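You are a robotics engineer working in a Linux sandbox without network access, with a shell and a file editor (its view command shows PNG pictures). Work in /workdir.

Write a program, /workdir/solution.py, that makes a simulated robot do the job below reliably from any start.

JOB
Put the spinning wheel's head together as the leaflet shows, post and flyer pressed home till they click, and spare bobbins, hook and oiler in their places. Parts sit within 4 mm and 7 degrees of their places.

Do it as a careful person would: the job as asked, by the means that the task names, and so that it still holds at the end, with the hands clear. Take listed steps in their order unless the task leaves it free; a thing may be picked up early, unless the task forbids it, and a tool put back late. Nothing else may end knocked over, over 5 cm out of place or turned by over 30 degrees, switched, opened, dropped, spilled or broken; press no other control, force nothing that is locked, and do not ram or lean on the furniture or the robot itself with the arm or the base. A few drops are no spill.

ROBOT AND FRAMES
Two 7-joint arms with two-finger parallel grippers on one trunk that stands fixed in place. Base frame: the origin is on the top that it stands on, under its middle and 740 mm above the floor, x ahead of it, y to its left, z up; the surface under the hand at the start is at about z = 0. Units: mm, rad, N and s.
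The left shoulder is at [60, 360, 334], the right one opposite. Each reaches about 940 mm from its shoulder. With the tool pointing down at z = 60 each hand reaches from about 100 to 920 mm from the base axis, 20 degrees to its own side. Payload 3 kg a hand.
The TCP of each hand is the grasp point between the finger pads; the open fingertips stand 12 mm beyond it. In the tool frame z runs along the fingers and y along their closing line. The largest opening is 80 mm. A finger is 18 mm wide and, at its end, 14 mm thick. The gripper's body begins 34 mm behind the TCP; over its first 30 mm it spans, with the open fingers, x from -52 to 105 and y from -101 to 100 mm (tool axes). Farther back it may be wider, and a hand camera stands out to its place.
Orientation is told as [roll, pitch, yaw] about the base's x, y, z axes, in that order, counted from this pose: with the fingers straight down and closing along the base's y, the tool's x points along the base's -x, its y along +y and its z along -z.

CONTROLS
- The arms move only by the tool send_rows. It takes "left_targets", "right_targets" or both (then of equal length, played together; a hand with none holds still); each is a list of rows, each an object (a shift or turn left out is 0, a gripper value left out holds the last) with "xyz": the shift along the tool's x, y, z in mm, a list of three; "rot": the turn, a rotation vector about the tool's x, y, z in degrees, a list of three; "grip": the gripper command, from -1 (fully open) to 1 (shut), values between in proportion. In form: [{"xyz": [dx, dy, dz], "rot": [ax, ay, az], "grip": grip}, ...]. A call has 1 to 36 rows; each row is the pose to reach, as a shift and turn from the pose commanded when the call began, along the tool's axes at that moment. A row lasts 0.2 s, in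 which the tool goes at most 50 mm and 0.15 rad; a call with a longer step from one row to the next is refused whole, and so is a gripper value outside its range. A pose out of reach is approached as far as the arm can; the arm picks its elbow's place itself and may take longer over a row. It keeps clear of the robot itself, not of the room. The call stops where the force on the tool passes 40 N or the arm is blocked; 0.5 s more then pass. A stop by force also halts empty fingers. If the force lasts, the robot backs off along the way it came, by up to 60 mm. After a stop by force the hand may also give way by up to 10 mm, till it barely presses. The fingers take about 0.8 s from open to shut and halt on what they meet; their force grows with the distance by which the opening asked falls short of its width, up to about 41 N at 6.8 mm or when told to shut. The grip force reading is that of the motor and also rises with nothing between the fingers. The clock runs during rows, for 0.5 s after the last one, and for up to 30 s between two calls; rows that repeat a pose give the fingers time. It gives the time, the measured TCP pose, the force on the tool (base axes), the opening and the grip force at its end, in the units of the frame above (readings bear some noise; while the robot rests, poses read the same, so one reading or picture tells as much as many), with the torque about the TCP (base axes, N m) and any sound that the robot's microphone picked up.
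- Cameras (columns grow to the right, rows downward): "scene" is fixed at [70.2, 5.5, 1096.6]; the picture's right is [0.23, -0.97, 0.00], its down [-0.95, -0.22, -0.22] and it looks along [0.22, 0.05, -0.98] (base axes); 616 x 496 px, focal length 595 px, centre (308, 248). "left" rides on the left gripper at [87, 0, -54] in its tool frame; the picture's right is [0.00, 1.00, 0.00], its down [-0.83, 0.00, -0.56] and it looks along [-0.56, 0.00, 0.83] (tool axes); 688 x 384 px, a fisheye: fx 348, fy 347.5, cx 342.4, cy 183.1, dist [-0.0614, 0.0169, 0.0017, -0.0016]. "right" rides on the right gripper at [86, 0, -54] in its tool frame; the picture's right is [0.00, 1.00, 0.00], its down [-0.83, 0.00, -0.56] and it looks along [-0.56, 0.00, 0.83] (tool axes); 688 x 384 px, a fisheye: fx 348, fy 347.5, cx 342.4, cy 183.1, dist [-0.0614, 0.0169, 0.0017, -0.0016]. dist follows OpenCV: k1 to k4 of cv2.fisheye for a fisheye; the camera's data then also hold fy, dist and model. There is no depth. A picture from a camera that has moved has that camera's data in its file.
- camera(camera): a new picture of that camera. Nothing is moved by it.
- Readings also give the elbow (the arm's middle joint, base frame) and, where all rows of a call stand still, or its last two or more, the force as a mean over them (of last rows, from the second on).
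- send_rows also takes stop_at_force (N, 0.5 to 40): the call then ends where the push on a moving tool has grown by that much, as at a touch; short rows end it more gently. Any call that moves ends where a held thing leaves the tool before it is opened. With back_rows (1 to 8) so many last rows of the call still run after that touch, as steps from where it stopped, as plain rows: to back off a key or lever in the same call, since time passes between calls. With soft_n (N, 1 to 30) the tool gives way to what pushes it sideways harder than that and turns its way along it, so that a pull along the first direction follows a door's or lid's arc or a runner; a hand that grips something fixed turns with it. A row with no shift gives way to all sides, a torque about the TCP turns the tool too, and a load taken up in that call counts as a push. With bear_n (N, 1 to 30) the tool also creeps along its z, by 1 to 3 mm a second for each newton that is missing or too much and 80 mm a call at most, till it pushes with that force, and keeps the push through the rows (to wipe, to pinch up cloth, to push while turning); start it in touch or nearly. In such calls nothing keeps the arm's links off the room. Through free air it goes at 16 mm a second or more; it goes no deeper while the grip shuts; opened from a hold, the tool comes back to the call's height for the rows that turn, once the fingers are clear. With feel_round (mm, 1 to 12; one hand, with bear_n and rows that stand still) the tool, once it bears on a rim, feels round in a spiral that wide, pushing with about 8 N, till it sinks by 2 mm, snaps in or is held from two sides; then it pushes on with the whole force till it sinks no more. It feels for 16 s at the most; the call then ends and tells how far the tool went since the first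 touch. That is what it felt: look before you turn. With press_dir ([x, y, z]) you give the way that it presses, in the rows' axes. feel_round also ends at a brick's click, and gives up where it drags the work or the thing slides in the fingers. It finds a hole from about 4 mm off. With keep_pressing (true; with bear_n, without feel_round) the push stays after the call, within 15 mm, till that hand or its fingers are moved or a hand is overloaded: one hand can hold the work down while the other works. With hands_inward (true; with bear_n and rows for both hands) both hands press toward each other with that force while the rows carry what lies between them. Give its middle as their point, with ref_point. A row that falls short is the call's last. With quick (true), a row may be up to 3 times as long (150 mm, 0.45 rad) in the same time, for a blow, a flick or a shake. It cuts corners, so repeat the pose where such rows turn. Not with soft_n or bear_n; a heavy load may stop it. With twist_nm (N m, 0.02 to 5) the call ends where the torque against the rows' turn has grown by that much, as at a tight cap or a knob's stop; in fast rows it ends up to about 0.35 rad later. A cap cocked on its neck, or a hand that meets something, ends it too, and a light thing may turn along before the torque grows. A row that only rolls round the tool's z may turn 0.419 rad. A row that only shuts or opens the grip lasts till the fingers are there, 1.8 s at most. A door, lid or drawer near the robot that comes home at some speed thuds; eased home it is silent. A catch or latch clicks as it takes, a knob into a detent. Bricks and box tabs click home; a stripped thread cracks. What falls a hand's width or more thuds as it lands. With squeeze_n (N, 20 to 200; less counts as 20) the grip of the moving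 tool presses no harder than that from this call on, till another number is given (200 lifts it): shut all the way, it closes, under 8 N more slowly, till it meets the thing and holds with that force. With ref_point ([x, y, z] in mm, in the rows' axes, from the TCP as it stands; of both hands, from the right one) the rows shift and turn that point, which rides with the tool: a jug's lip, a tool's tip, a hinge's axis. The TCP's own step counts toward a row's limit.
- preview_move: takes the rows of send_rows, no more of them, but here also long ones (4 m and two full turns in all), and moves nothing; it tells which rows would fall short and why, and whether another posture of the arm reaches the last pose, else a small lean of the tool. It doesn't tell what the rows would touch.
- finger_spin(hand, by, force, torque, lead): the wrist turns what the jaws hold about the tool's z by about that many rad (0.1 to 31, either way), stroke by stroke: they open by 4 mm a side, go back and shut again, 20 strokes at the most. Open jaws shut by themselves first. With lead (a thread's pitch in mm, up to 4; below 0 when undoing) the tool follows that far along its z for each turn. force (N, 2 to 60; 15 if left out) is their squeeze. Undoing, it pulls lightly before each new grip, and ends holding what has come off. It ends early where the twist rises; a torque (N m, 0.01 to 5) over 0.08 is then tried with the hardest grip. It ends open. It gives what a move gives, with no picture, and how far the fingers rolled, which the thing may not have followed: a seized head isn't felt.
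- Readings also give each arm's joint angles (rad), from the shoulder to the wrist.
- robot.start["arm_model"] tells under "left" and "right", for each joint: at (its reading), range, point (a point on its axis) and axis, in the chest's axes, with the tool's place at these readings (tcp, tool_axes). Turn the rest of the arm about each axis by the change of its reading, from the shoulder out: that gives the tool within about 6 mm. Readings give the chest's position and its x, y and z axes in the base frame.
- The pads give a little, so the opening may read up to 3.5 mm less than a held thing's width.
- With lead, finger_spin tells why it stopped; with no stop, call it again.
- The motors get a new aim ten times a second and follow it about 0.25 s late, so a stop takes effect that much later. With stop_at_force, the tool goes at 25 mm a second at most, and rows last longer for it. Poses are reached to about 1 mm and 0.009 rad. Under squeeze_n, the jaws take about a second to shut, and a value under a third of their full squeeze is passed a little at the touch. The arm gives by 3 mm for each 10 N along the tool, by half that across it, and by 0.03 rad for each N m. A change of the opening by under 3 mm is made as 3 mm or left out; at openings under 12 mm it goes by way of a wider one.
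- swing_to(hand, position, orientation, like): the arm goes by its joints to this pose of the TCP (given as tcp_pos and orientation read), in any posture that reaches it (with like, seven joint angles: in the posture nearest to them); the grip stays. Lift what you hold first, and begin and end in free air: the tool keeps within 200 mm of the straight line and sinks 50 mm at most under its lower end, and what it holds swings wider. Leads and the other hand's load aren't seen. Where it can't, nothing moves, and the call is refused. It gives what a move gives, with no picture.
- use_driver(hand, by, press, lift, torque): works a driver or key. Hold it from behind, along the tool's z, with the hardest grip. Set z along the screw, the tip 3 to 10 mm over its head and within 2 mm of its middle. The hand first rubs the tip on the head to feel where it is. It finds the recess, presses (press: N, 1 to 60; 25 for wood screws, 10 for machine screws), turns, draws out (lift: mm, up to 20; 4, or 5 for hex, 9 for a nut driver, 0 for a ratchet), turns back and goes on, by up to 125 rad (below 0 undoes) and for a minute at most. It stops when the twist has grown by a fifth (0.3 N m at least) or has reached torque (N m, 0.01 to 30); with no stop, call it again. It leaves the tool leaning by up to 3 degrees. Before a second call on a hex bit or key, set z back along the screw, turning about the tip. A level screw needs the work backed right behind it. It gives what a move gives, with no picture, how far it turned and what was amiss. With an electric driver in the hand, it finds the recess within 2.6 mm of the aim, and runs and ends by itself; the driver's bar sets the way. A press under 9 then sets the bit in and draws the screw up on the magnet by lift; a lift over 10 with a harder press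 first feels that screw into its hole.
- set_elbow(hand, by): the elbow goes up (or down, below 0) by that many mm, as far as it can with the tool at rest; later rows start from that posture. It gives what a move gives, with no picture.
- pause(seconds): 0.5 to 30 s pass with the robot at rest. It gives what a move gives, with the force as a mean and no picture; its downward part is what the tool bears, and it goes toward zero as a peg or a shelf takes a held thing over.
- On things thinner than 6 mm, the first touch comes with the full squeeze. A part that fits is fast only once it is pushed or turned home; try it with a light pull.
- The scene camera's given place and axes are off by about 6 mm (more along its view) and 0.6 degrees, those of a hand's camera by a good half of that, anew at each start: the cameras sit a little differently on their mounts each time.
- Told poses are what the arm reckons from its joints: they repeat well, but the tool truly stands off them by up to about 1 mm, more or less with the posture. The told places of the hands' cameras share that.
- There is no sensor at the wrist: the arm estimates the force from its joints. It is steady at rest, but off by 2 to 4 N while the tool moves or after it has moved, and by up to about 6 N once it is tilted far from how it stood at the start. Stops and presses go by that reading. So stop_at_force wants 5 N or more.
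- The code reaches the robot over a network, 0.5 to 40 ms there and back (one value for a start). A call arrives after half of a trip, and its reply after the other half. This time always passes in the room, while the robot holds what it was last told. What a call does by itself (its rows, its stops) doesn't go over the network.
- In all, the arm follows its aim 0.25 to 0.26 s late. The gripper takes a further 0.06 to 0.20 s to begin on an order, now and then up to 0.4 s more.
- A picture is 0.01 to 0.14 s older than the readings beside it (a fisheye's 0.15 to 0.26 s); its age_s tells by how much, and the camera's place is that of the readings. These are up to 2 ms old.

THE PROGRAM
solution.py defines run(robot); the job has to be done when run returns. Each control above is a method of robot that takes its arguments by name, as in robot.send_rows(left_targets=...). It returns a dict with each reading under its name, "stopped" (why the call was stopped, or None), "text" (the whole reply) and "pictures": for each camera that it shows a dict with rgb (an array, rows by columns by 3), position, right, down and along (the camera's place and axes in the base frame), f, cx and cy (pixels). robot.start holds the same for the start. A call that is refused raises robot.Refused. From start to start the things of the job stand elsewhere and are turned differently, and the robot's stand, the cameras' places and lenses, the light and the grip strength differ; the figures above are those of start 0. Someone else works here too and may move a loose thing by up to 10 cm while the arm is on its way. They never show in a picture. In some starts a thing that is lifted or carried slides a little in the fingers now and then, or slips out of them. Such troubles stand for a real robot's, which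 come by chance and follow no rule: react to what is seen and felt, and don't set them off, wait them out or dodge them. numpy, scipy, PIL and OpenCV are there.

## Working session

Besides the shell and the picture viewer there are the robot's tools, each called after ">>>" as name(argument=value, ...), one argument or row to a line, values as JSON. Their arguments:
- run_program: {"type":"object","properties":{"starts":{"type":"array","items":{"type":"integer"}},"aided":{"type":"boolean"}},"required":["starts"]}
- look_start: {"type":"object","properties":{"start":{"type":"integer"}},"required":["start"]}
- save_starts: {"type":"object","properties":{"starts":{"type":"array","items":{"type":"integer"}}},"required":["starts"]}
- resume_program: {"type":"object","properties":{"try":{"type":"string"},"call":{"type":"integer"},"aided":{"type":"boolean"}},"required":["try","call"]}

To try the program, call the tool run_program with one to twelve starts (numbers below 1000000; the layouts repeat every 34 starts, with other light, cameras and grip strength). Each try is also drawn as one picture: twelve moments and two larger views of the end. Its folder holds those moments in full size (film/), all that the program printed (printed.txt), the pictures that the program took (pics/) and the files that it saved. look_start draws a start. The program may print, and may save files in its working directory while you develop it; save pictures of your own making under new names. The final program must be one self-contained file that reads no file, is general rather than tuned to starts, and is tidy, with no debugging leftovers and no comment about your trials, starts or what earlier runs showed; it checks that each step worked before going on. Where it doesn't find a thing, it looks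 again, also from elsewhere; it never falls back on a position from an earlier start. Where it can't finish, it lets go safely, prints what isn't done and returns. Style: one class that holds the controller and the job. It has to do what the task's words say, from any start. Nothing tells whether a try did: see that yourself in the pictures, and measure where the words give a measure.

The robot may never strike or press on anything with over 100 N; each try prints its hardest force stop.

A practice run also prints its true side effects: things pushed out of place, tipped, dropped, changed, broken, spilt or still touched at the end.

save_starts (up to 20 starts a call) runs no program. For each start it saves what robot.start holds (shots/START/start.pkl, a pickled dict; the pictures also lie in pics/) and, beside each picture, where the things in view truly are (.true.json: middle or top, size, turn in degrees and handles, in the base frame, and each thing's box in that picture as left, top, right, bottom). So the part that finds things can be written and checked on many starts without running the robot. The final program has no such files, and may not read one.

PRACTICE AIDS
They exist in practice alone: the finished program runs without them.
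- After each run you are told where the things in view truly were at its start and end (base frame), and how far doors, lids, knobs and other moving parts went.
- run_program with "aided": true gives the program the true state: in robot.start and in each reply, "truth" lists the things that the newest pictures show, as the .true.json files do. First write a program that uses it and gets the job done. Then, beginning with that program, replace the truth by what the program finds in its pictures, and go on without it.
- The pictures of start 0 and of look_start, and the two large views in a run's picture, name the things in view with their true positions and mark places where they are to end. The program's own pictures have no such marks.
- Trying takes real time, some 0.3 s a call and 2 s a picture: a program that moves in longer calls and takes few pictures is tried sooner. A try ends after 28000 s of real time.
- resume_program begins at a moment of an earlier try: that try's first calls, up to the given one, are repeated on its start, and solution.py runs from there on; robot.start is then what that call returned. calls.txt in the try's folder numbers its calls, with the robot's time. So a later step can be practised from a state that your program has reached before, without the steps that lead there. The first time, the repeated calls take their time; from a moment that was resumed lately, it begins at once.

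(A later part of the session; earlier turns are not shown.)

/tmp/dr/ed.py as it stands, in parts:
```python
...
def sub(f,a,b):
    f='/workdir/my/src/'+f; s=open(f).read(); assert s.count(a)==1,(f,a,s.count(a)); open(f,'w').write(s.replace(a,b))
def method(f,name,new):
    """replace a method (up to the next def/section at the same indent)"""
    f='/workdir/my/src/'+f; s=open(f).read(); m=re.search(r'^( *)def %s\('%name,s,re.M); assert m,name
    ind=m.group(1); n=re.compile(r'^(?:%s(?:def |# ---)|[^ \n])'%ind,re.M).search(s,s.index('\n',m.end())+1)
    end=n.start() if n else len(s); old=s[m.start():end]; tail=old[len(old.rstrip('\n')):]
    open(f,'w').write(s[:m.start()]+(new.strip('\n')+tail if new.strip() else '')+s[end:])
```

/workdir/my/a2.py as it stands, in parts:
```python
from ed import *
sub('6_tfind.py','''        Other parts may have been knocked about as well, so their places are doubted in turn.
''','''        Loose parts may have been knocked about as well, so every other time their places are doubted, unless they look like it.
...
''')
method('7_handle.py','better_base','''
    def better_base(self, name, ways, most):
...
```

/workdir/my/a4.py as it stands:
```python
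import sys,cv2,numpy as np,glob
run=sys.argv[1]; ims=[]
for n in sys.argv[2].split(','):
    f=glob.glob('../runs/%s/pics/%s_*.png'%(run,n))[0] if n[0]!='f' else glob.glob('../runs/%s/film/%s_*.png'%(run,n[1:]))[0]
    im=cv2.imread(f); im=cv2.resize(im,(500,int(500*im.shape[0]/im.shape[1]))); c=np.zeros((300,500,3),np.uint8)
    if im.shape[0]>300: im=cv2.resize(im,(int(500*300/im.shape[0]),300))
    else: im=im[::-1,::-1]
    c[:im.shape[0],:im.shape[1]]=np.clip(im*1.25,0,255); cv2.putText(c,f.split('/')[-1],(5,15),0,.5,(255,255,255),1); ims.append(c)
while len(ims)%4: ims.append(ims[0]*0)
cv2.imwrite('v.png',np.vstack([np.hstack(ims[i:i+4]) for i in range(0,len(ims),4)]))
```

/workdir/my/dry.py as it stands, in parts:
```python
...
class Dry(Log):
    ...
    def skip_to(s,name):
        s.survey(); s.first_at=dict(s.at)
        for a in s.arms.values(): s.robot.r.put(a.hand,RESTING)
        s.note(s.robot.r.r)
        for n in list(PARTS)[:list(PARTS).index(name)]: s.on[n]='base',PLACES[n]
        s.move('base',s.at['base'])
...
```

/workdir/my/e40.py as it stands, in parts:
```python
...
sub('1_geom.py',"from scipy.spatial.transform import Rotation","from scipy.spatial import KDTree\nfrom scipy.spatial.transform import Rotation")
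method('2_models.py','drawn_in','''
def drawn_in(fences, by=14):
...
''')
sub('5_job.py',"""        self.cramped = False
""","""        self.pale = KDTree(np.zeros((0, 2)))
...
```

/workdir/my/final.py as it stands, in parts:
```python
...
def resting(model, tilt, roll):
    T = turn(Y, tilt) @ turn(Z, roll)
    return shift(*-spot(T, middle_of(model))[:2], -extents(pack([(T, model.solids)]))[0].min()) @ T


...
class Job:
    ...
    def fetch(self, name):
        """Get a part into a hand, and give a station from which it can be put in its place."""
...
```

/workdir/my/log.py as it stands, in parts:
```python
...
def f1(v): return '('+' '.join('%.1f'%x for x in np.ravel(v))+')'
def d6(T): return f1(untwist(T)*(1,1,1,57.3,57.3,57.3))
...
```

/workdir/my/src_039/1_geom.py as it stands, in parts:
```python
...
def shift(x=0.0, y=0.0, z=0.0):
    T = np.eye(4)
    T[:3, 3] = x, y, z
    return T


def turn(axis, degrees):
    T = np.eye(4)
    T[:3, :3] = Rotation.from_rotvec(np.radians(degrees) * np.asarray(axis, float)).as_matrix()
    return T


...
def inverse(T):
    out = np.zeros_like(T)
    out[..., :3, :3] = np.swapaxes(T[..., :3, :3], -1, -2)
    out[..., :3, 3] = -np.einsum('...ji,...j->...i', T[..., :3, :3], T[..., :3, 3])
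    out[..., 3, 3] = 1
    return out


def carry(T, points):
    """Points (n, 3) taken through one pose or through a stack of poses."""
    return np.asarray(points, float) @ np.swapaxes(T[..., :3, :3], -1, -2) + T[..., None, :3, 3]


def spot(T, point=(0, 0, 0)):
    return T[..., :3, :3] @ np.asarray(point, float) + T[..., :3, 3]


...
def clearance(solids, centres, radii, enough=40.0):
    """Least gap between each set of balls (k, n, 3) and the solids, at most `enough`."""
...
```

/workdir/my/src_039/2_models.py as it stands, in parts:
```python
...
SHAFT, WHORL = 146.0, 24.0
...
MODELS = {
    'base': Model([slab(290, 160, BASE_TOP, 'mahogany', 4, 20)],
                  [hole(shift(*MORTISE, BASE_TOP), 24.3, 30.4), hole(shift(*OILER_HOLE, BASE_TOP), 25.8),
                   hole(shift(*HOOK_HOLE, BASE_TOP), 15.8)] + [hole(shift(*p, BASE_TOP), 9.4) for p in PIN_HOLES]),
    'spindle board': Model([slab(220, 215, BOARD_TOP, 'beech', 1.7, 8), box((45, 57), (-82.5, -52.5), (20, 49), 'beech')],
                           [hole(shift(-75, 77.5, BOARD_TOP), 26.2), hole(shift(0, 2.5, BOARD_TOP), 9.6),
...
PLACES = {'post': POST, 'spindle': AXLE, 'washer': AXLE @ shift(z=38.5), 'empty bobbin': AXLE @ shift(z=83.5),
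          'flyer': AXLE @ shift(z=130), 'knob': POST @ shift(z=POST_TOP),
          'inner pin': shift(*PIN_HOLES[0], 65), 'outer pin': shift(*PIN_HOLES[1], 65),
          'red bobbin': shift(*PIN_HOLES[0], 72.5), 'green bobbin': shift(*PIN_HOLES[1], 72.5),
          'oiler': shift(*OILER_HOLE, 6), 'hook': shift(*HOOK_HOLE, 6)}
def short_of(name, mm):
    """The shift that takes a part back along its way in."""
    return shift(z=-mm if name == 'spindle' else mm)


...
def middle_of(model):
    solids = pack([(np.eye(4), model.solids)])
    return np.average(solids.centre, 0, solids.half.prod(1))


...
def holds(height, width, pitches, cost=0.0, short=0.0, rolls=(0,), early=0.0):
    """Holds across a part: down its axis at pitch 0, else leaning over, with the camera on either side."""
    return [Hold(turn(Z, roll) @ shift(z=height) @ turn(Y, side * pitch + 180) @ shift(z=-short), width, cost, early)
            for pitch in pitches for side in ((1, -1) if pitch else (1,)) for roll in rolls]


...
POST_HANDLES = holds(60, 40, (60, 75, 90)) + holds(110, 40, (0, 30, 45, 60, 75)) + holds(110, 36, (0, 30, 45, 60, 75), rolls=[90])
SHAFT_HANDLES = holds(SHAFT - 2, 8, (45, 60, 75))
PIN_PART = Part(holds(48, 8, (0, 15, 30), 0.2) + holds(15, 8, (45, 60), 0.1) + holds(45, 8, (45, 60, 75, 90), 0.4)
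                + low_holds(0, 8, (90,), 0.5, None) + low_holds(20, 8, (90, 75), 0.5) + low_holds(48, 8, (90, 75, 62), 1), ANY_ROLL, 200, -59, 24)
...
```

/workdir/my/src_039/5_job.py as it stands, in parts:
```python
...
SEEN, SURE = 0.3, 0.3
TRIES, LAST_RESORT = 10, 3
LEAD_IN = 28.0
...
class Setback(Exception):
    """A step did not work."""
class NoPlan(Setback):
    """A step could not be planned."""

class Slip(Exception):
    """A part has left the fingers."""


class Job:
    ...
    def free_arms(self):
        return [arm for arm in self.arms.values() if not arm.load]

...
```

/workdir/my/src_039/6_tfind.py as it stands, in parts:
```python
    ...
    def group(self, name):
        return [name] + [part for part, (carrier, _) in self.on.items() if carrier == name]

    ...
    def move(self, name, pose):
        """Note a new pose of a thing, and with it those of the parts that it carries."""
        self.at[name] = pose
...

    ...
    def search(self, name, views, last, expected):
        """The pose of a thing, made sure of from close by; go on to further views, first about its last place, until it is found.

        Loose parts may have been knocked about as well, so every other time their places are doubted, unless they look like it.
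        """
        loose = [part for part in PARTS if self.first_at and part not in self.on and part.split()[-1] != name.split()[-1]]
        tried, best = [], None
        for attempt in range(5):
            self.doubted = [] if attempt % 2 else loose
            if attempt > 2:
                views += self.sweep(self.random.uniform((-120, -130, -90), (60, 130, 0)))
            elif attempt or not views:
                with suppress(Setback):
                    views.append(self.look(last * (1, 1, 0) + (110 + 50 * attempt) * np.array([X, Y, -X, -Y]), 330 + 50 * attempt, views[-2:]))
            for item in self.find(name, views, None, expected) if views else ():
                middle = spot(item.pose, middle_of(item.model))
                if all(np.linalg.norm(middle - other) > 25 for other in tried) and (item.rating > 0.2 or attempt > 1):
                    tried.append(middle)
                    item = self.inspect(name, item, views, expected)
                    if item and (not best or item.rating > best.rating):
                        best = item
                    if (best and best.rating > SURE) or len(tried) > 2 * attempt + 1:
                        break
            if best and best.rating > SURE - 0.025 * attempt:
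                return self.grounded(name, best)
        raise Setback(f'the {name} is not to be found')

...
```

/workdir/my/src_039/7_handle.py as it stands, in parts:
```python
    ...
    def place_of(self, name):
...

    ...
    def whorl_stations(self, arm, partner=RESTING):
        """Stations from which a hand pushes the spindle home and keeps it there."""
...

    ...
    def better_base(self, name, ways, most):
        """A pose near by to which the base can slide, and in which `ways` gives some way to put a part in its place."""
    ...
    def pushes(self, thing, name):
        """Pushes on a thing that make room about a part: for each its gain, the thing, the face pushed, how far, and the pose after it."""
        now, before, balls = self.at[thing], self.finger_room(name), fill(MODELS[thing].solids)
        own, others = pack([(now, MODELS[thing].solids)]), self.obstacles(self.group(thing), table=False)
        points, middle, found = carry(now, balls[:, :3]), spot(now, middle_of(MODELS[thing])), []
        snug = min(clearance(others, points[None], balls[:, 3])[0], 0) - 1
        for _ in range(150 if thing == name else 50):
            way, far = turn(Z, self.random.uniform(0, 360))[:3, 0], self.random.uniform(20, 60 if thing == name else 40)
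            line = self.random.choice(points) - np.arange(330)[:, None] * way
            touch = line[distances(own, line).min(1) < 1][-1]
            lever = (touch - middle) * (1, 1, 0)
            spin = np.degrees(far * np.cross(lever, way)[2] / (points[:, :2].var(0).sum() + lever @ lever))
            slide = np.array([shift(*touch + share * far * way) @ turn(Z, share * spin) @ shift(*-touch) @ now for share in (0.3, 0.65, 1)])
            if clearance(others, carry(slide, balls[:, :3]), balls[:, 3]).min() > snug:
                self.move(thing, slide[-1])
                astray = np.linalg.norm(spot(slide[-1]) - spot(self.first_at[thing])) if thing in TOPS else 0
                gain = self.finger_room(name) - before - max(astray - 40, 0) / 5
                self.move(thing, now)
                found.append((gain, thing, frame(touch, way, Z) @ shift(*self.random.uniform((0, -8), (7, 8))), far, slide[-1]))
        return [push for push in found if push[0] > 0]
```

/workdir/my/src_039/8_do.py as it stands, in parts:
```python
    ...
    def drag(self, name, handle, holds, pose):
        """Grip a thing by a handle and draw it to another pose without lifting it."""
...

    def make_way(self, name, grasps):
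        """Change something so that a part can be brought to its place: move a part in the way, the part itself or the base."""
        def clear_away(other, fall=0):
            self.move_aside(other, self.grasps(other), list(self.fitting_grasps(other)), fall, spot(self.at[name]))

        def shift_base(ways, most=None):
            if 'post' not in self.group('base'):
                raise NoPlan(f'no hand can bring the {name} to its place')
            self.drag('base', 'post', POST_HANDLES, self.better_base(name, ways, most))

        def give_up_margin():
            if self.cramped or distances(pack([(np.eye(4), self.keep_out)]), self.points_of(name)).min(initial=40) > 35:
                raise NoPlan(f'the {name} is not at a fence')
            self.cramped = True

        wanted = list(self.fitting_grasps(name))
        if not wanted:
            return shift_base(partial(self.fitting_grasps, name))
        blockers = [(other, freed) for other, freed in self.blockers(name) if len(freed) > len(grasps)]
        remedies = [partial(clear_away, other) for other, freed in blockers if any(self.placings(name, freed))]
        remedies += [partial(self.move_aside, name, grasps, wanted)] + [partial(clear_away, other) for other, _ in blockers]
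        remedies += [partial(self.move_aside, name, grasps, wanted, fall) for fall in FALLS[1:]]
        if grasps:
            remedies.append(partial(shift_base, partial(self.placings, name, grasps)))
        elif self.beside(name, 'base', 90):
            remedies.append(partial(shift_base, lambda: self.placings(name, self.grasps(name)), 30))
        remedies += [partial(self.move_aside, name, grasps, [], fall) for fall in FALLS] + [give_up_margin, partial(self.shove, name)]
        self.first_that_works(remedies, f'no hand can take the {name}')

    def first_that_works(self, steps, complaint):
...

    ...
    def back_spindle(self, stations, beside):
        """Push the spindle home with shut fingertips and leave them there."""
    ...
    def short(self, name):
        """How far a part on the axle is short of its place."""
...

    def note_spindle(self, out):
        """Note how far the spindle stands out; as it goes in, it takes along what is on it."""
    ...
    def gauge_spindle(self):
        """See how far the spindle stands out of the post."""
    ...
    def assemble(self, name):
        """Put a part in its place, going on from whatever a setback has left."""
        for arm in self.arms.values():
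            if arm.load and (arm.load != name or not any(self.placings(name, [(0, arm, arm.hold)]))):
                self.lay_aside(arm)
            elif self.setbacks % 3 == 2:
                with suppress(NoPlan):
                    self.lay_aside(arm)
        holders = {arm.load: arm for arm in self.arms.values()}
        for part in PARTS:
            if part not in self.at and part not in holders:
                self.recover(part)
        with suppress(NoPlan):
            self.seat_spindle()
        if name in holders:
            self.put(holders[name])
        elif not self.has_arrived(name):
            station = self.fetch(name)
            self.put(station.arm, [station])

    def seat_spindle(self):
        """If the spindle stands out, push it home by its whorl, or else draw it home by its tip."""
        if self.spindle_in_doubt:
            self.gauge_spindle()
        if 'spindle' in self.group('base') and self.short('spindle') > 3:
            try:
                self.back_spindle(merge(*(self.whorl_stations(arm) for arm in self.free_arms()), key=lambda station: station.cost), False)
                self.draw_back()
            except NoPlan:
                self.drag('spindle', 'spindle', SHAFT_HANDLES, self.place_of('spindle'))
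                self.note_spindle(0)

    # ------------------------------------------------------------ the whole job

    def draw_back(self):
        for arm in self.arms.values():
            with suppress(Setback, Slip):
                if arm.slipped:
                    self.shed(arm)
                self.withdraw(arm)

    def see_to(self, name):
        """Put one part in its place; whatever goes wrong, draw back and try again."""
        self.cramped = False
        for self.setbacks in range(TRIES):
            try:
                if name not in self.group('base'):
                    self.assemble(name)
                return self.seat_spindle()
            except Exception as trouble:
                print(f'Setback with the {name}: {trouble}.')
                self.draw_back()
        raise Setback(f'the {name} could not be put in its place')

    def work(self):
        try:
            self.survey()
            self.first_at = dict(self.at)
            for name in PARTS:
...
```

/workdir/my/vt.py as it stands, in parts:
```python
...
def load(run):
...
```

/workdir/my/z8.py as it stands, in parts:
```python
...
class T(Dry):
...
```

View /workdir/my/v.png

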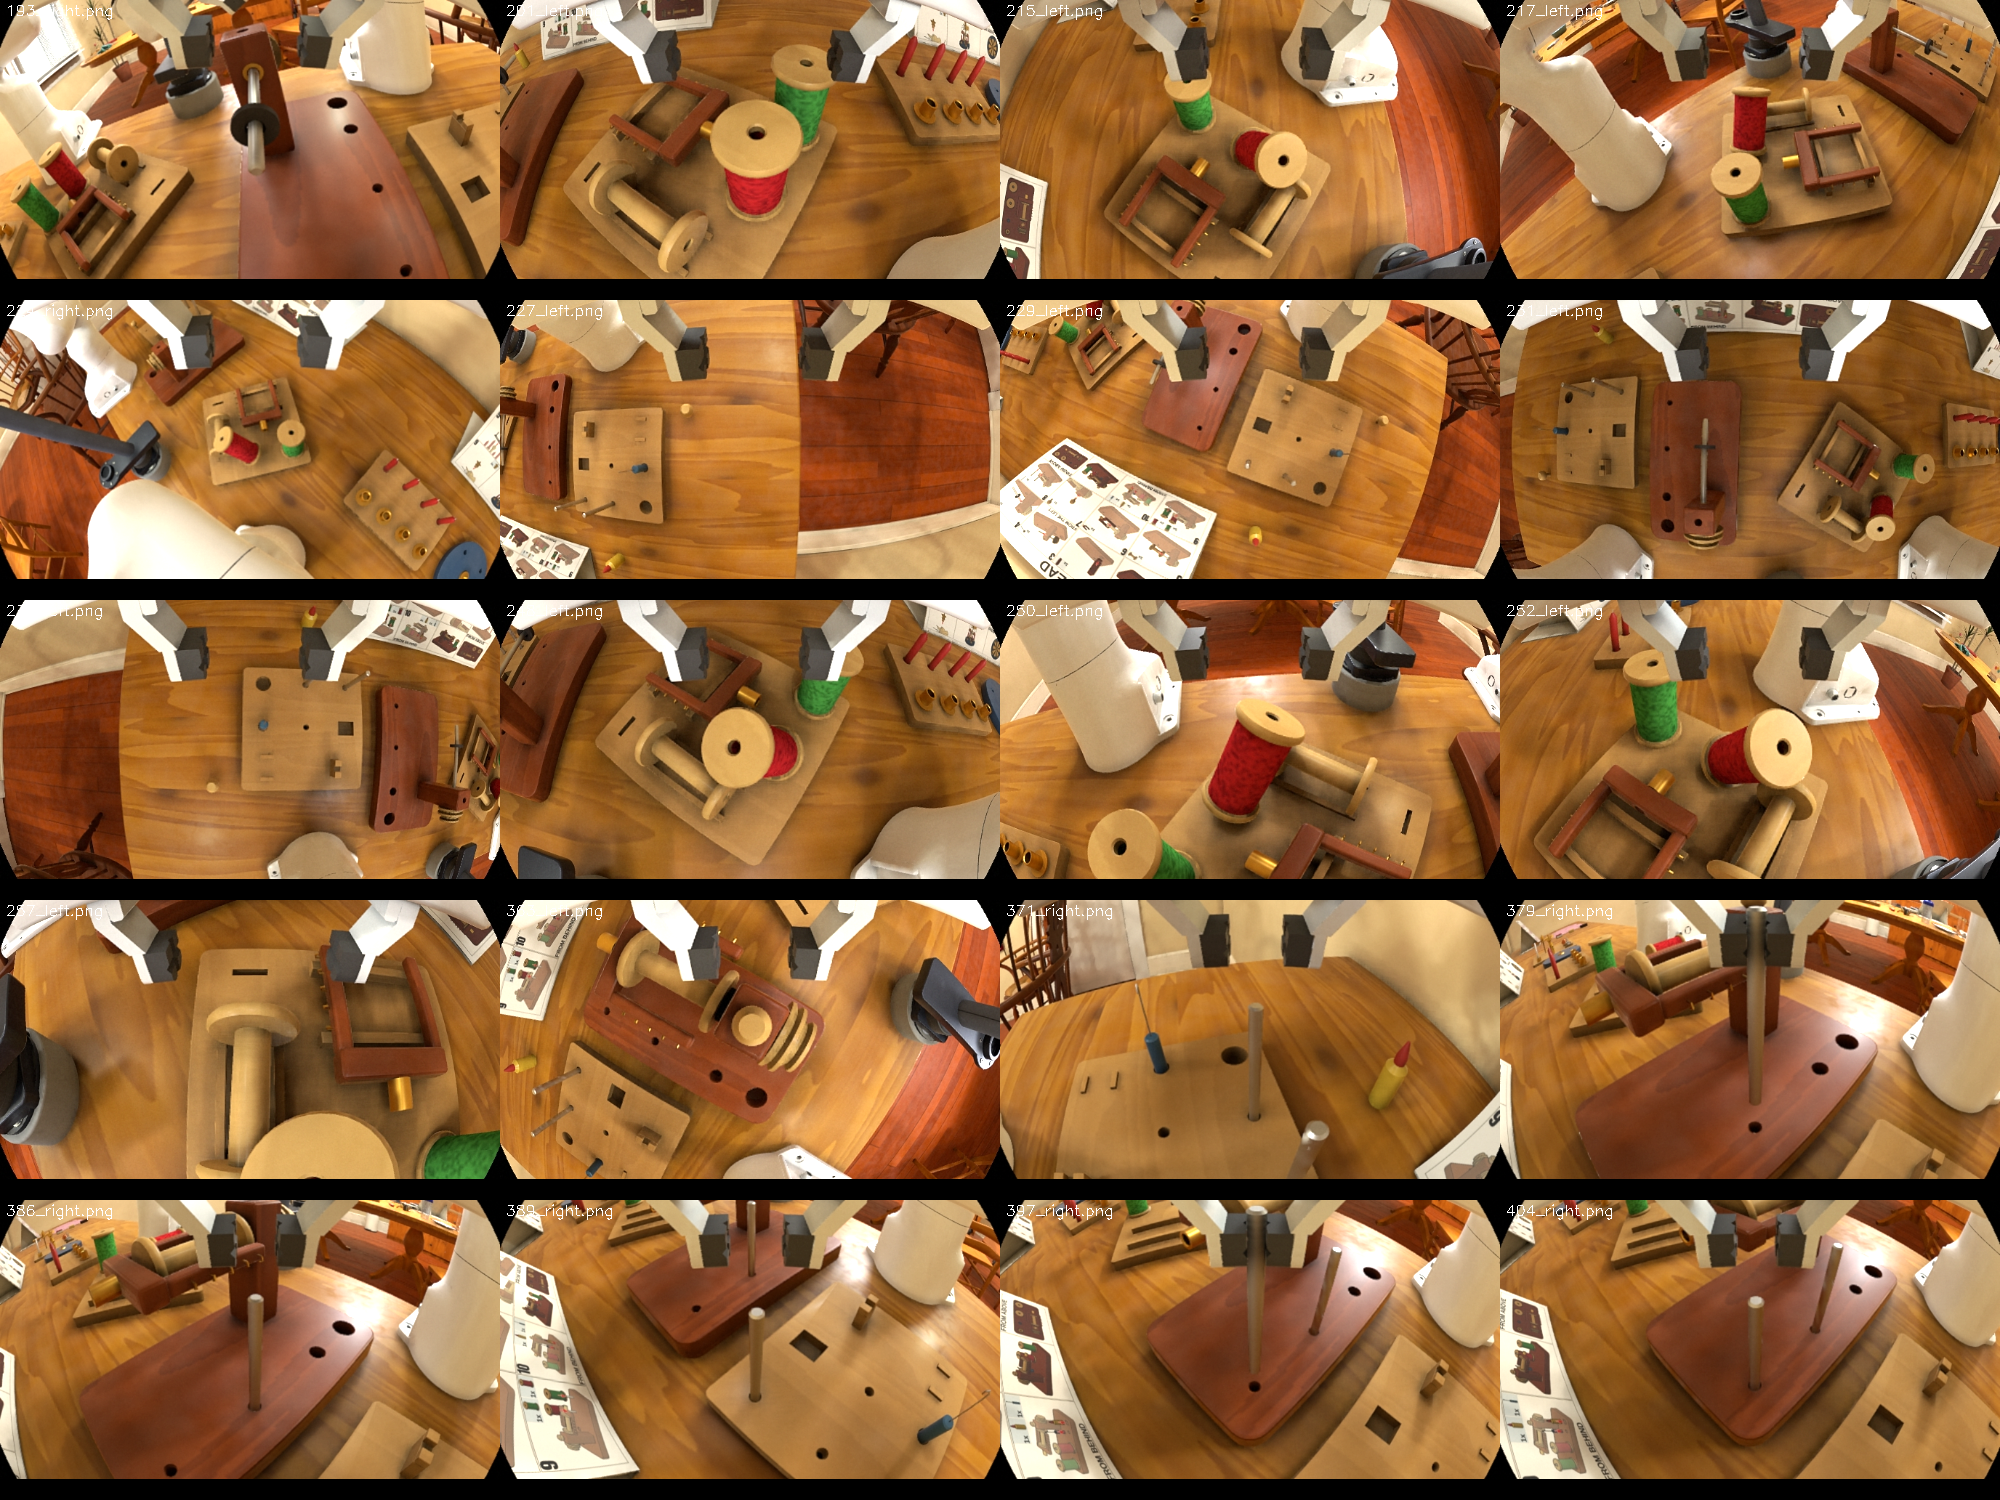

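```bash
cd /workdir/my; python3 a4.py 039_start405 297,411,420,422,425,435,437,440,447,451,453,459,461,464,497,503,506,521,525,527; sed -n '405,530p' ../runs/039_start405/calls.txt | awk '{printf "%s:%s:%s ",$1,int($2),substr($4,1,3)}'; python3 - <<'EOF'
import json,glob
for f in sorted(glob.glob('/workdir/runs/039_start405/pics/*.json')):
    n=int(f.split('/')[-1][:3])
    if 460<n<550:
        d=json.load(open(f)); print(f.split('/')[-1][:-5],[round(x) for x in d['position']],end='; ')
EOF
```

```text
405:1008:swi 406:1008:cam 407:1015:swi 408:1015:cam 409:1024:swi 410:1025:sen 411:1026:sen 412:1028:swi 413:1032:swi 414:1032:cam 415:1043:swi 416:1043:cam 417:1049:swi 418:1050:swi 419:1050:cam 420:1060:swi 421:1060:swi 422:1062:sen 423:1064:swi 424:1066:swi 425:1068:swi 426:1070:swi 427:1072:swi 428:1073:swi 429:1075:swi 430:1076:swi 431:1077:swi 432:1079:swi 433:1081:swi 434:1083:swi 435:1086:swi 436:1087:swi 437:1089:swi 438:1091:swi 439:1093:swi 440:1095:sen 441:1099:sen 442:1100:sen 443:1102:swi 444:1106:swi 445:1106:cam 446:1119:swi 447:1121:swi 448:1122:swi 449:1123:swi 450:1123:cam 451:1130:swi 452:1131:swi 453:1131:cam 454:1144:swi 455:1147:swi 456:1148:swi 457:1151:sen 458:1154:sen 459:1156:sen 460:1159:swi 461:1161:swi 462:1161:cam 463:1172:swi 464:1179:swi 465:1179:cam 466:1184:swi 467:1184:cam 468:1195:swi 469:1198:sen 470:1200:sen 471:1202:sen 472:1203:swi 473:1205:swi 474:1206:swi 475:1207:swi 476:1207:cam 477:1217:swi 478:1221:swi 479:1222:swi 480:1222:cam 481:1236:swi 482:1238:swi 483:1238:cam 484:1242:swi 485:1245:swi 486:1245:cam 487:1257:swi 488:1260:swi 489:1262:swi 490:1265:swi 491:1267:swi 492:1269:swi 493:1271:swi 494:1273:swi 495:1274:swi 496:1277:swi 497:1279:sen 498:1282:sen 499:1283:sen 500:1286:swi 501:1287:swi 502:1290:swi 503:1292:swi 504:1295:swi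 505:1297:swi 506:1298:swi 507:1300:swi 508:1300:cam 509:1314:swi 510:1316:swi 511:1319:swi 512:1319:cam 513:1337:swi 514:1337:cam 515:1356:swi 516:1359:swi 517:1359:cam 518:1365:swi 519:1365:cam 520:1368:swi 521:1368:cam 522:1371:swi 523:1371:cam 524:1376:swi 525:1376:cam 526:1377:swi 527:1383:swi 528:1384:cam 529:1387:swi 530:1387:cam 461_left [83, -155, 215]; 464_left [221, -149, 138]; 497_left [138, -219, 310]; 503_left [28, -194, 226]; 506_left [75, -79, 183]; 521_left [176, -250, 261]; 525_left [57, -184, 215]; 527_left [51, -22, 231]; 536_left [130, -31, 260]; 540_left [186, -244, 300]; 543_left [28, -203, 210]; 547_left [122, -85, 135]; 
```

View /workdir/my/v.png

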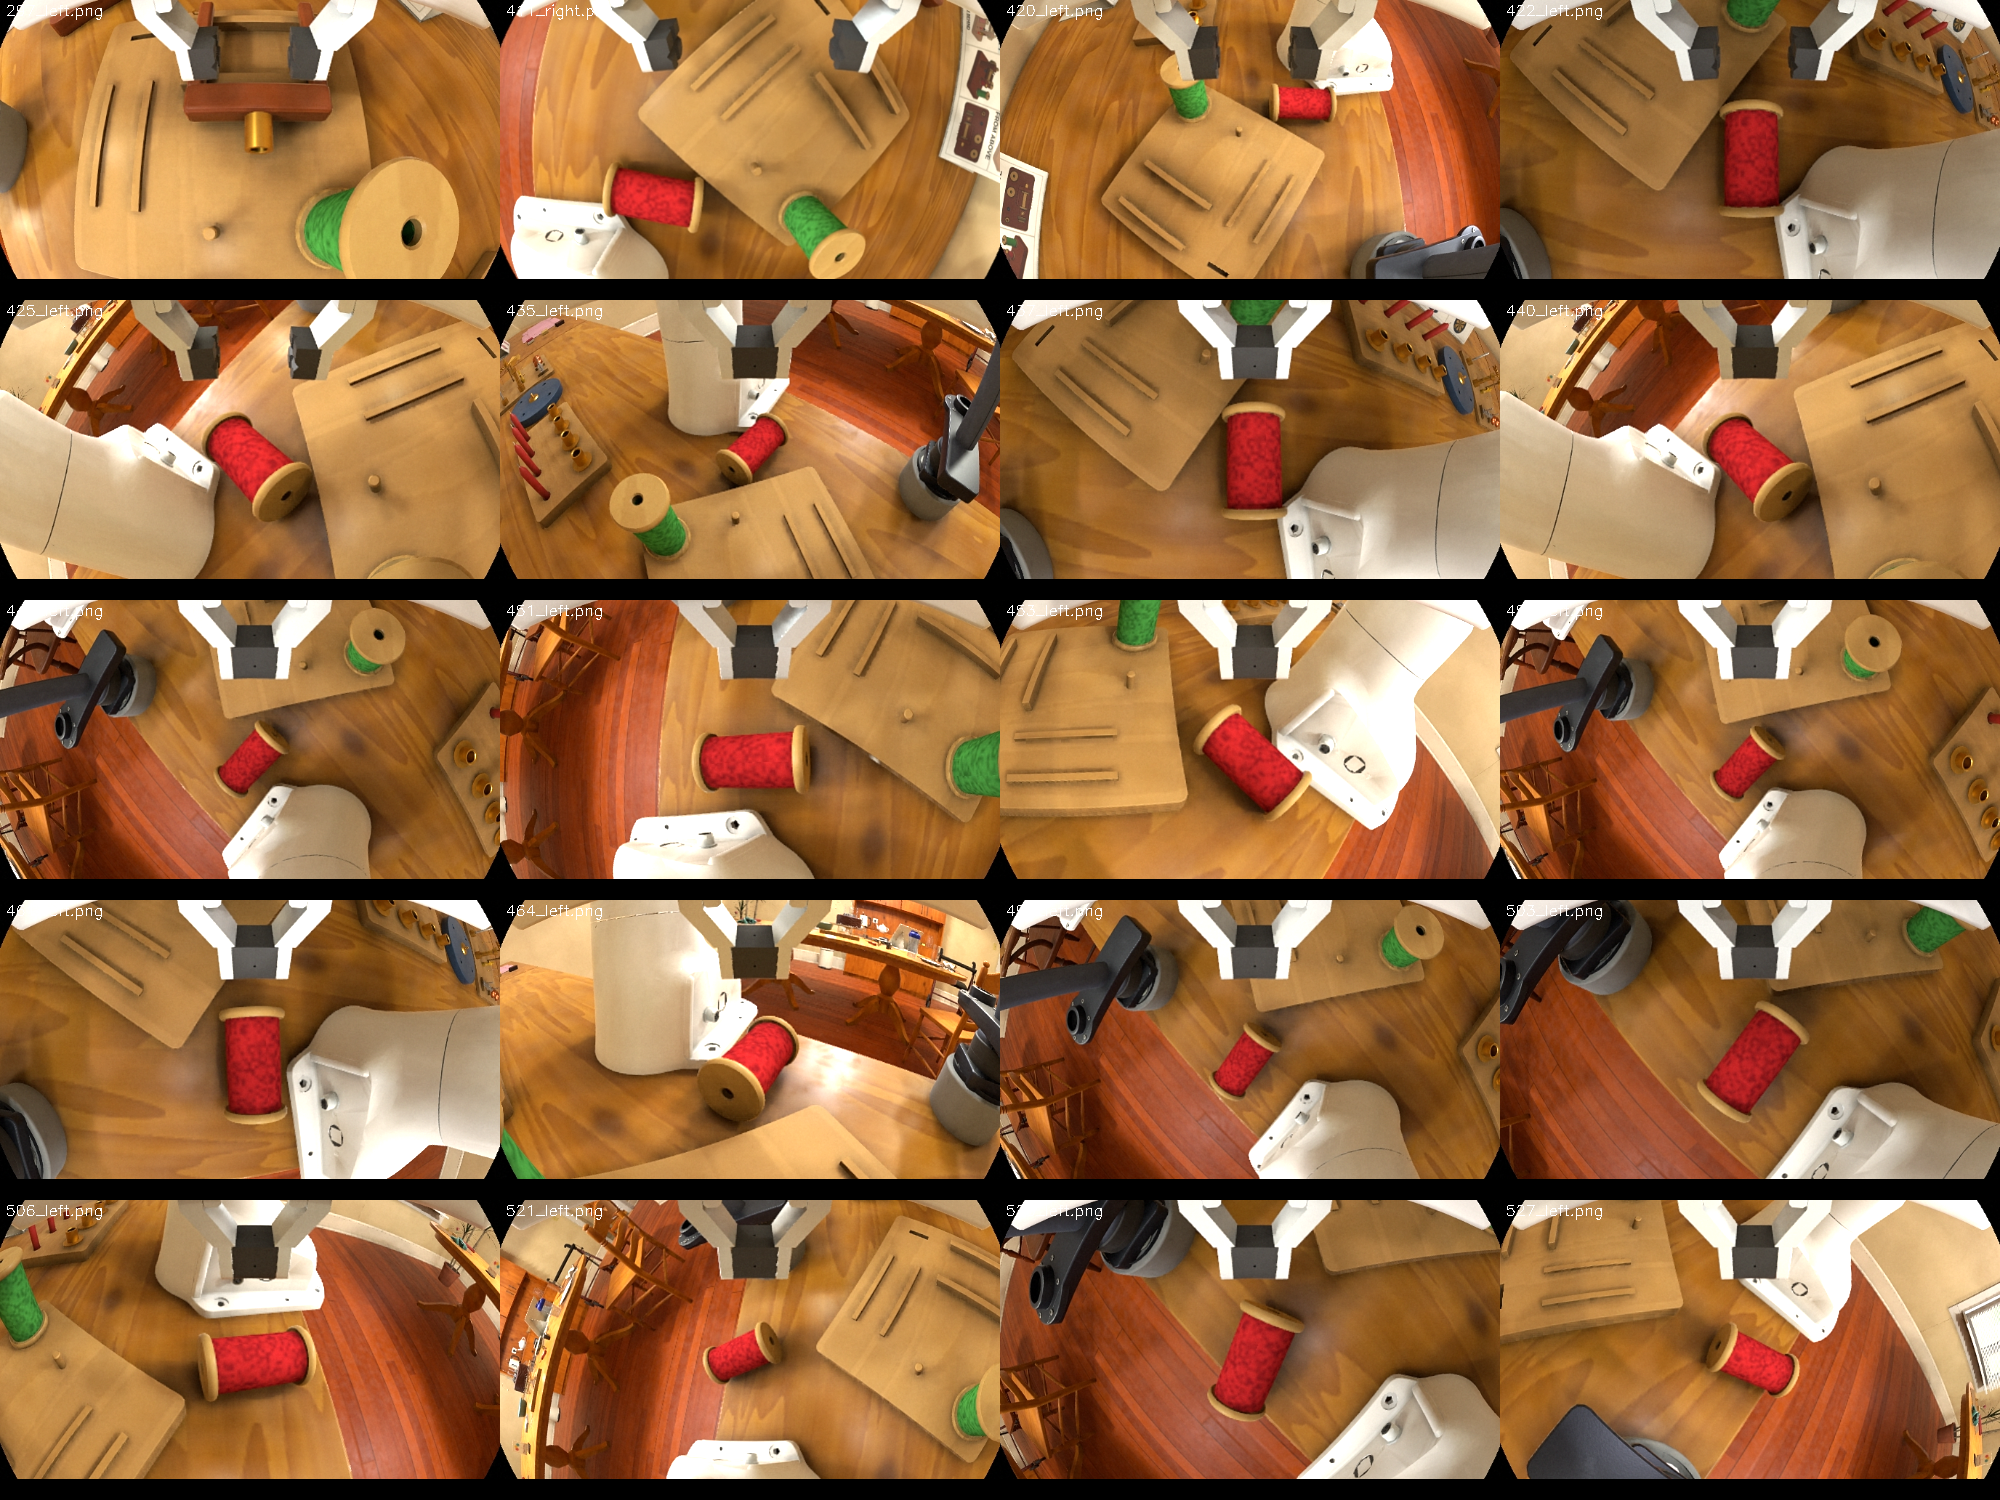

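```bash
cd /workdir/my; cat > a5.py <<'EOF'
from ed import *
method('8_do.py','seat_spindle','''
    def seat_spindle(self):
        """If the spindle stands out, push it home by its whorl or draw it on by its shaft; if need be, move the base first."""
        def behind():
            return merge(*(self.whorl_stations(arm) for arm in self.free_arms()), key=lambda station: station.cost)

        def push():
            self.back_spindle(behind(), False)
            self.draw_back()

        def draw(handles):
            out = handles[0].early
            if out >= self.short('spindle'):
                raise NoPlan('the spindle is too far in for that')
            self.drag('spindle', 'spindle', handles, self.place_of('spindle') @ short_of('spindle', out))
            self.note_spindle(out)
            self.spindle_in_doubt = out > 0

        for _ in range(5):
            if self.spindle_in_doubt:
                self.gauge_spindle()
            if 'spindle' not in self.group('base') or self.short('spindle') <= 3:
                return
            steps = [push, partial(draw, TIP_HANDLES), partial(self.shift_base, 'spindle', behind, 60), partial(draw, SHAFT_HANDLES)]
            self.first_that_works(steps, 'no hand can get at the spindle')
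        raise Setback('the spindle still stands out')
''')
sub('2_models.py','''SHAFT_HANDLES = holds(SHAFT - 2, 8, (45, 60, 75))
''','''TIP_HANDLES = holds(SHAFT - 2, 8, (45, 60, 75))
SHAFT_HANDLES = holds(45, 8, (60, 75, 90, 105, 120), early=64)
''')
sub('8_do.py','''        def shift_base(ways, most=None):
            if 'post' not in self.group('base'):
                raise NoPlan(f'no hand can bring the {name} to its place')
            self.drag('base', 'post', POST_HANDLES, self.better_base(name, ways, most))

''','')
sub('8_do.py','''    def make_way(self, name, grasps):
''','''    def shift_base(self, name, ways, most=None):
        if 'post' not in self.group('base'):
            raise NoPlan(f'no hand can bring the {name} to its place')
        self.drag('base', 'post', POST_HANDLES, self.better_base(name, ways, most))

    def make_way(self, name, grasps):
''')
sub('8_do.py','return shift_base(partial(self.fitting_grasps, name))','return self.shift_base(name, partial(self.fitting_grasps, name))')
sub('8_do.py','partial(shift_base, partial(self.placings, name, grasps))','partial(self.shift_base, name, partial(self.placings, name, grasps))')
sub('8_do.py','partial(shift_base, lambda:','partial(self.shift_base, name, lambda:')
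sub('5_job.py','''class Slip(Exception):''','''class Lost(Setback):
    """A thing could not be found."""


class Slip(Exception):''')
sub('6_tfind.py',"raise Setback(f'the {name} is not to be found')","raise Lost(f'the {name} is not to be found')")
method('8_do.py','see_to','''
    def see_to(self, name):
        """Put one part in its place; whatever goes wrong, draw back and try again."""
        self.cramped, vain_searches = False, 0
        for self.setbacks in range(TRIES):
            try:
                if name not in self.group('base'):
                    self.assemble(name)
                return self.seat_spindle()
            except Exception as trouble:
                print(f'Setback with the {name}: {trouble}.')
                self.draw_back()
                vain_searches += isinstance(trouble, Lost)
                if vain_searches == SEARCHES:
                    break
        raise Setback(f'the {name} could not be put in its place')
''')
sub('5_job.py','TRIES, LAST_RESORT = 10, 3','TRIES, LAST_RESORT, SEARCHES = 10, 3, 2')
sub('7_handle.py','''        """Pushes on a thing that make room about a part: for each its gain, the thing, the face pushed, how far, and the pose after it."""
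''','''        """Pushes on a thing that make room about a part: for each its gain, the thing, the face pushed, how far, and the pose after it."""
        def inland(T):
            (x, y, _), (right, left) = spot(T, middle_of(MODELS[thing])), self.top[1]
            return min(x, y - right, left - y, 130)

''')
sub('7_handle.py','''            if clearance(others, carry(slide, balls[:, :3]), balls[:, 3]).min() > snug:
                self.move(thing, slide[-1])''','''            if inland(slide[-1]) > inland(now) - 3 and clearance(others, carry(slide, balls[:, :3]), balls[:, 3]).min() > snug:
                self.move(thing, slide[-1])''')
EOF
python3 a5.py && ./build.sh; cat > a6.py <<'EOF'
from z8 import *
import dry; dry.V=False
k=int(sys.argv[1])
for out in map(float,sys.argv[2].split(',')):
    j=T(33); j.ev=[]; j.name='spindle'; j.skip_to('washer')
    j.first_at['base']=shift(227,53)@turn(Z,-35); j.on['spindle']=('base',PLACES['spindle']@short_of('spindle',out)); j.move('base',shift(234,49)@turn(Z,-34))
    if k: j.shift_base=lambda *a: (_ for _ in ()).throw(NoPlan('x'))
    t=time.time()
    try: j.seat_spindle(); r='ok'
    except Setback as e: r=str(e)
    print(k,out,r,j.ev,j.short('spindle'),f1(spot(j.at['base'])),d6(inverse(j.first_at['base'])@j.at['base']),'%.0fs'%(time.time()-t),flush=True)
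    if r=='ok' and out==102:
        for n in ('washer','empty bobbin','flyer'): j.name=n; j.see_to(n)
        print(j.ev,f1(spot(j.at['base'])))
EOF
export OMP_NUM_THREADS=1 OPENBLAS_NUM_THREADS=1; (timeout 200 python3 a6.py 1 102,94,64 > o1.txt 2>&1 &); timeout 200 python3 a6.py 0 102,94,64; sleep 3; cat o1.txt
```

```text
0 102.0 ok ['dr', 'dr'] -0.0 (292.1 52.9 -0.0) (53.4 37.3 -0.0 0.0 -0.0 -22.0) 21s
['dr', 'dr', 'ta', 'ta', 'ta'] (292.1 52.9 0.0)
0 94.0 ok ['dr'] -0.0 (234.0 49.0 0.0) (8.0 0.7 0.0 0.0 0.0 1.0) 1s
0 64.0 ok ['dr'] -0.0 (234.0 49.0 0.0) (8.0 0.7 0.0 0.0 0.0 1.0) 1s
1 102.0 ok ['dr', 'dr', 'dr'] -0.0 (234.0 49.0 0.0) (8.0 0.7 0.0 0.0 0.0 1.0) 3s
['dr', 'dr', 'dr', 'ta', 'ta', 'ta'] (234.0 49.0 0.0)
1 94.0 ok ['dr'] -0.0 (234.0 49.0 0.0) (8.0 0.7 0.0 0.0 0.0 1.0) 1s
1 64.0 ok ['dr'] -0.0 (234.0 49.0 0.0) (8.0 0.7 0.0 0.0 0.0 1.0) 1s
```

```bash
cd /workdir/my; cat > a7.py <<'EOF'
from ed import *
sub('8_do.py','''        for _ in range(5):
            if self.spindle_in_doubt:
                self.gauge_spindle()
            if 'spindle' not in self.group('base') or self.short('spindle') <= 3:
                return
            steps = [push, partial(draw, TIP_HANDLES), partial(self.shift_base, 'spindle', behind, 60), partial(draw, SHAFT_HANDLES)]
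            self.first_that_works(steps, 'no hand can get at the spindle')
''','''        helps = [partial(draw, SHAFT_HANDLES), partial(self.shift_base, 'spindle', behind, 60)]
        for attempt in range(5):
            if self.spindle_in_doubt:
                self.gauge_spindle()
            if 'spindle' not in self.group('base') or self.short('spindle') <= 3:
                return
            steps = [push, partial(draw, TIP_HANDLES), *(helps[::-1] if attempt or self.setbacks else helps)]
            self.first_that_works(steps, 'no hand can get at the spindle')
''')
EOF
python3 a7.py && ./build.sh; sed -n '60,150p' ../runs/039_start409/calls.txt | awk '{printf "%s:%s:%s ",$1,$2,substr($4,1,3)}'; echo; ls ../runs/039_start409/film; python3 - <<'EOF'
import json,glob
for f in sorted(glob.glob('/workdir/runs/039_start409/pics/*.json')):
    n=int(f.split('/')[-1][:3])
    if 55<n<175:
        d=json.load(open(f)); print(f.split('/')[-1][:-5],[round(x) for x in d['position']],end='; ')
EOF
```

```text
60:183.0:swi 61:185.7:swi 62:187.5:swi 63:187.6:cam 64:187.6:cam 65:191.5:sen 66:193.4:sen 67:195.1:sen 68:196.0:sen 69:196.9:sen 70:197.9:sen 71:198.8:sen 72:199.7:sen 73:200.6:sen 74:202.1:sen 75:204.0:sen 76:204.0:cam 77:212.2:sen 78:215.0:swi 79:216.9:swi 80:218.7:swi 81:220.8:swi 82:222.7:swi 83:224.6:swi 84:225.9:swi 85:228.2:swi 86:228.2:cam 87:231.0:sen 88:232.3:sen 89:233.6:sen 90:234.7:sen 91:236.0:swi 92:238.0:swi 93:240.0:swi 94:241.4:swi 95:242.8:swi 96:244.3:swi 97:245.8:swi 98:279.2:swi 99:280.6:swi 100:282.6:sen 101:284.8:sen 102:285.9:sen 103:287.0:sen 104:287.0:cam 105:290.7:swi 106:293.6:swi 107:295.5:swi 108:298.2:swi 109:298.2:cam 110:319.9:swi 111:319.9:cam 112:333.5:swi 113:333.5:cam 114:354.7:sen 115:358.2:swi 116:358.2:cam 117:360.5:sen 118:361.8:sen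 119:363.2:sen 120:364.3:sen 121:366.1:swi 122:368.3:swi 123:370.5:swi 124:373.3:swi 125:375.4:swi 126:376.4:swi 127:377.5:swi 128:377.5:cam 129:377.5:cam 130:383.1:sen 131:385.0:sen 132:385.9:sen 133:385.9:cam 134:385.9:cam 135:390.8:sen 136:392.9:sen 137:393.9:sen 138:393.9:cam 139:393.9:cam 140:398.8:sen 141:400.7:sen 142:401.6:sen 143:401.6:cam 144:401.7:cam 145:406.4:sen 146:408.6:sen 147:408.6:cam 148:408.6:cam 149:410.2:sen 150:410.2:cam 
00_0s.png
01_28s.png
02_73s.png
03_115s.png
04_160s.png
05_202s.png
06_295s.png
07_399s.png
08_505s.png
09_629s.png
10_777s.png
11_914s.png
056_right [189, 333, 219]; 062_right [38, 138, 236]; 067_right [387, -20, 162]; 080_right [230, -66, 98]; 081_left [288, -315, 218]; 095_right [240, -25, 72]; 107_right [263, 298, 156]; 127_right [217, -10, 171]; 133_left [243, -10, 330]; 136_left [314, -75, 223]; 138_left [370, 43, 223]; 142_left [433, 16, 106]; 155_left [248, -227, 153]; 156_right [40, -186, 341]; 160_left [255, -207, 156]; 161_right [41, -186, 341]; 165_left [249, -198, 154]; 166_right [41, -186, 341]; 171_left [247, -192, 155]; 172_right [41, -186, 341]; 
```

View /workdir/runs/039_start409/film.png

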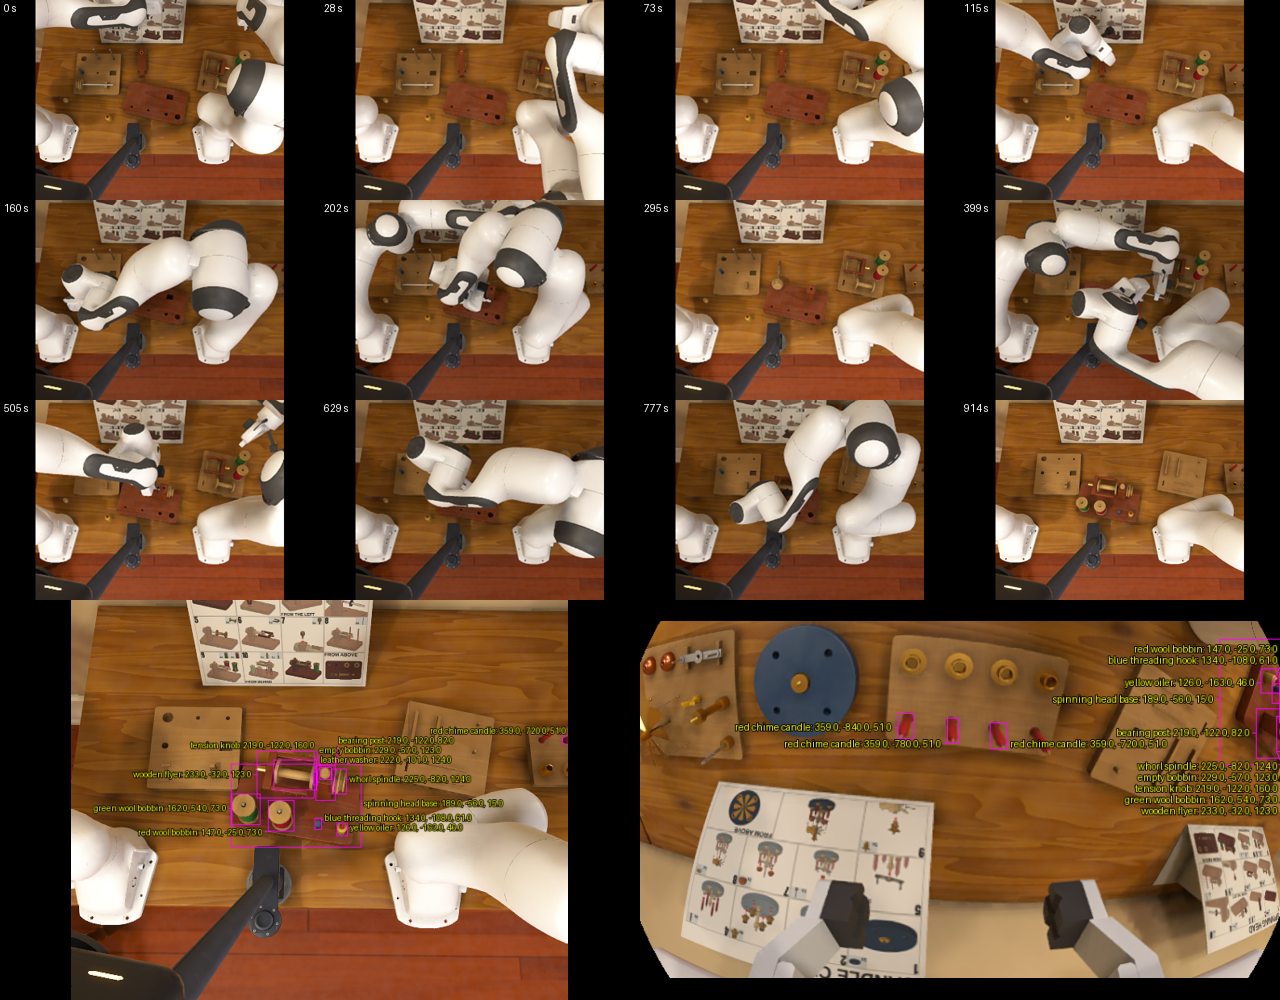

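```bash
cd /workdir/my; export OMP_NUM_THREADS=1 OPENBLAS_NUM_THREADS=1; cat > a8.py <<'EOF'
from z8 import *
import dry; dry.V=False
j=T(31); j.ev=[]; name=j.name='red bobbin'; j.skip_to(name); j.on.pop(name)
for p,yaw in (((110,-232),0),((75,-215),0),((45,-200),0)):
    j.ev=[]; j.at[name]=shift(*p)@turn(Z,yaw)@resting(MODELS[name],90,0); r='FAIL'; t=time.time()
    for j.setbacks in range(2):
        try: j.fetch(name); r='ok'; break
        except Setback as e: j.ev.append('!'+str(e)[:18]); j.draw_back()
    print(p,r,j.ev,f1(spot(j.at[name])) if name in j.at else '','%.0fs'%(time.time()-t),flush=True)
    for a in j.arms.values(): a.load=None
EOF
(timeout 100 python3 a8.py > o1.txt 2>&1 &); timeout 100 python3 a6.py 0 102; sleep 45; cat o1.txt; cd ..; cp my/final.py solution.py
```

```text
0 102.0 ok ['dr', 'dr', 'dr'] -0.0 (234.0 49.0 0.0) (8.0 0.7 0.0 0.0 0.0 1.0) 2s
['dr', 'dr', 'dr', 'ta', 'ta', 'ta'] (234.0 49.0 0.0)
(110, -232) ok ['sh', 'sh', '!no hand can take t', 'sh', 'ta:green bobbin', 'se', 'ta']  27s
(75, -215) ok ['sh', 'sh', 'sh', '!no hand can take t', 'sh', 'sh', 'ta', 'se', 'ta']  24s
(45, -200) FAIL ['sh', '!no hand can take t', 'sh', 'sh', '!no hand can take t'] (50.4 -218.6 25.7) 14s
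```

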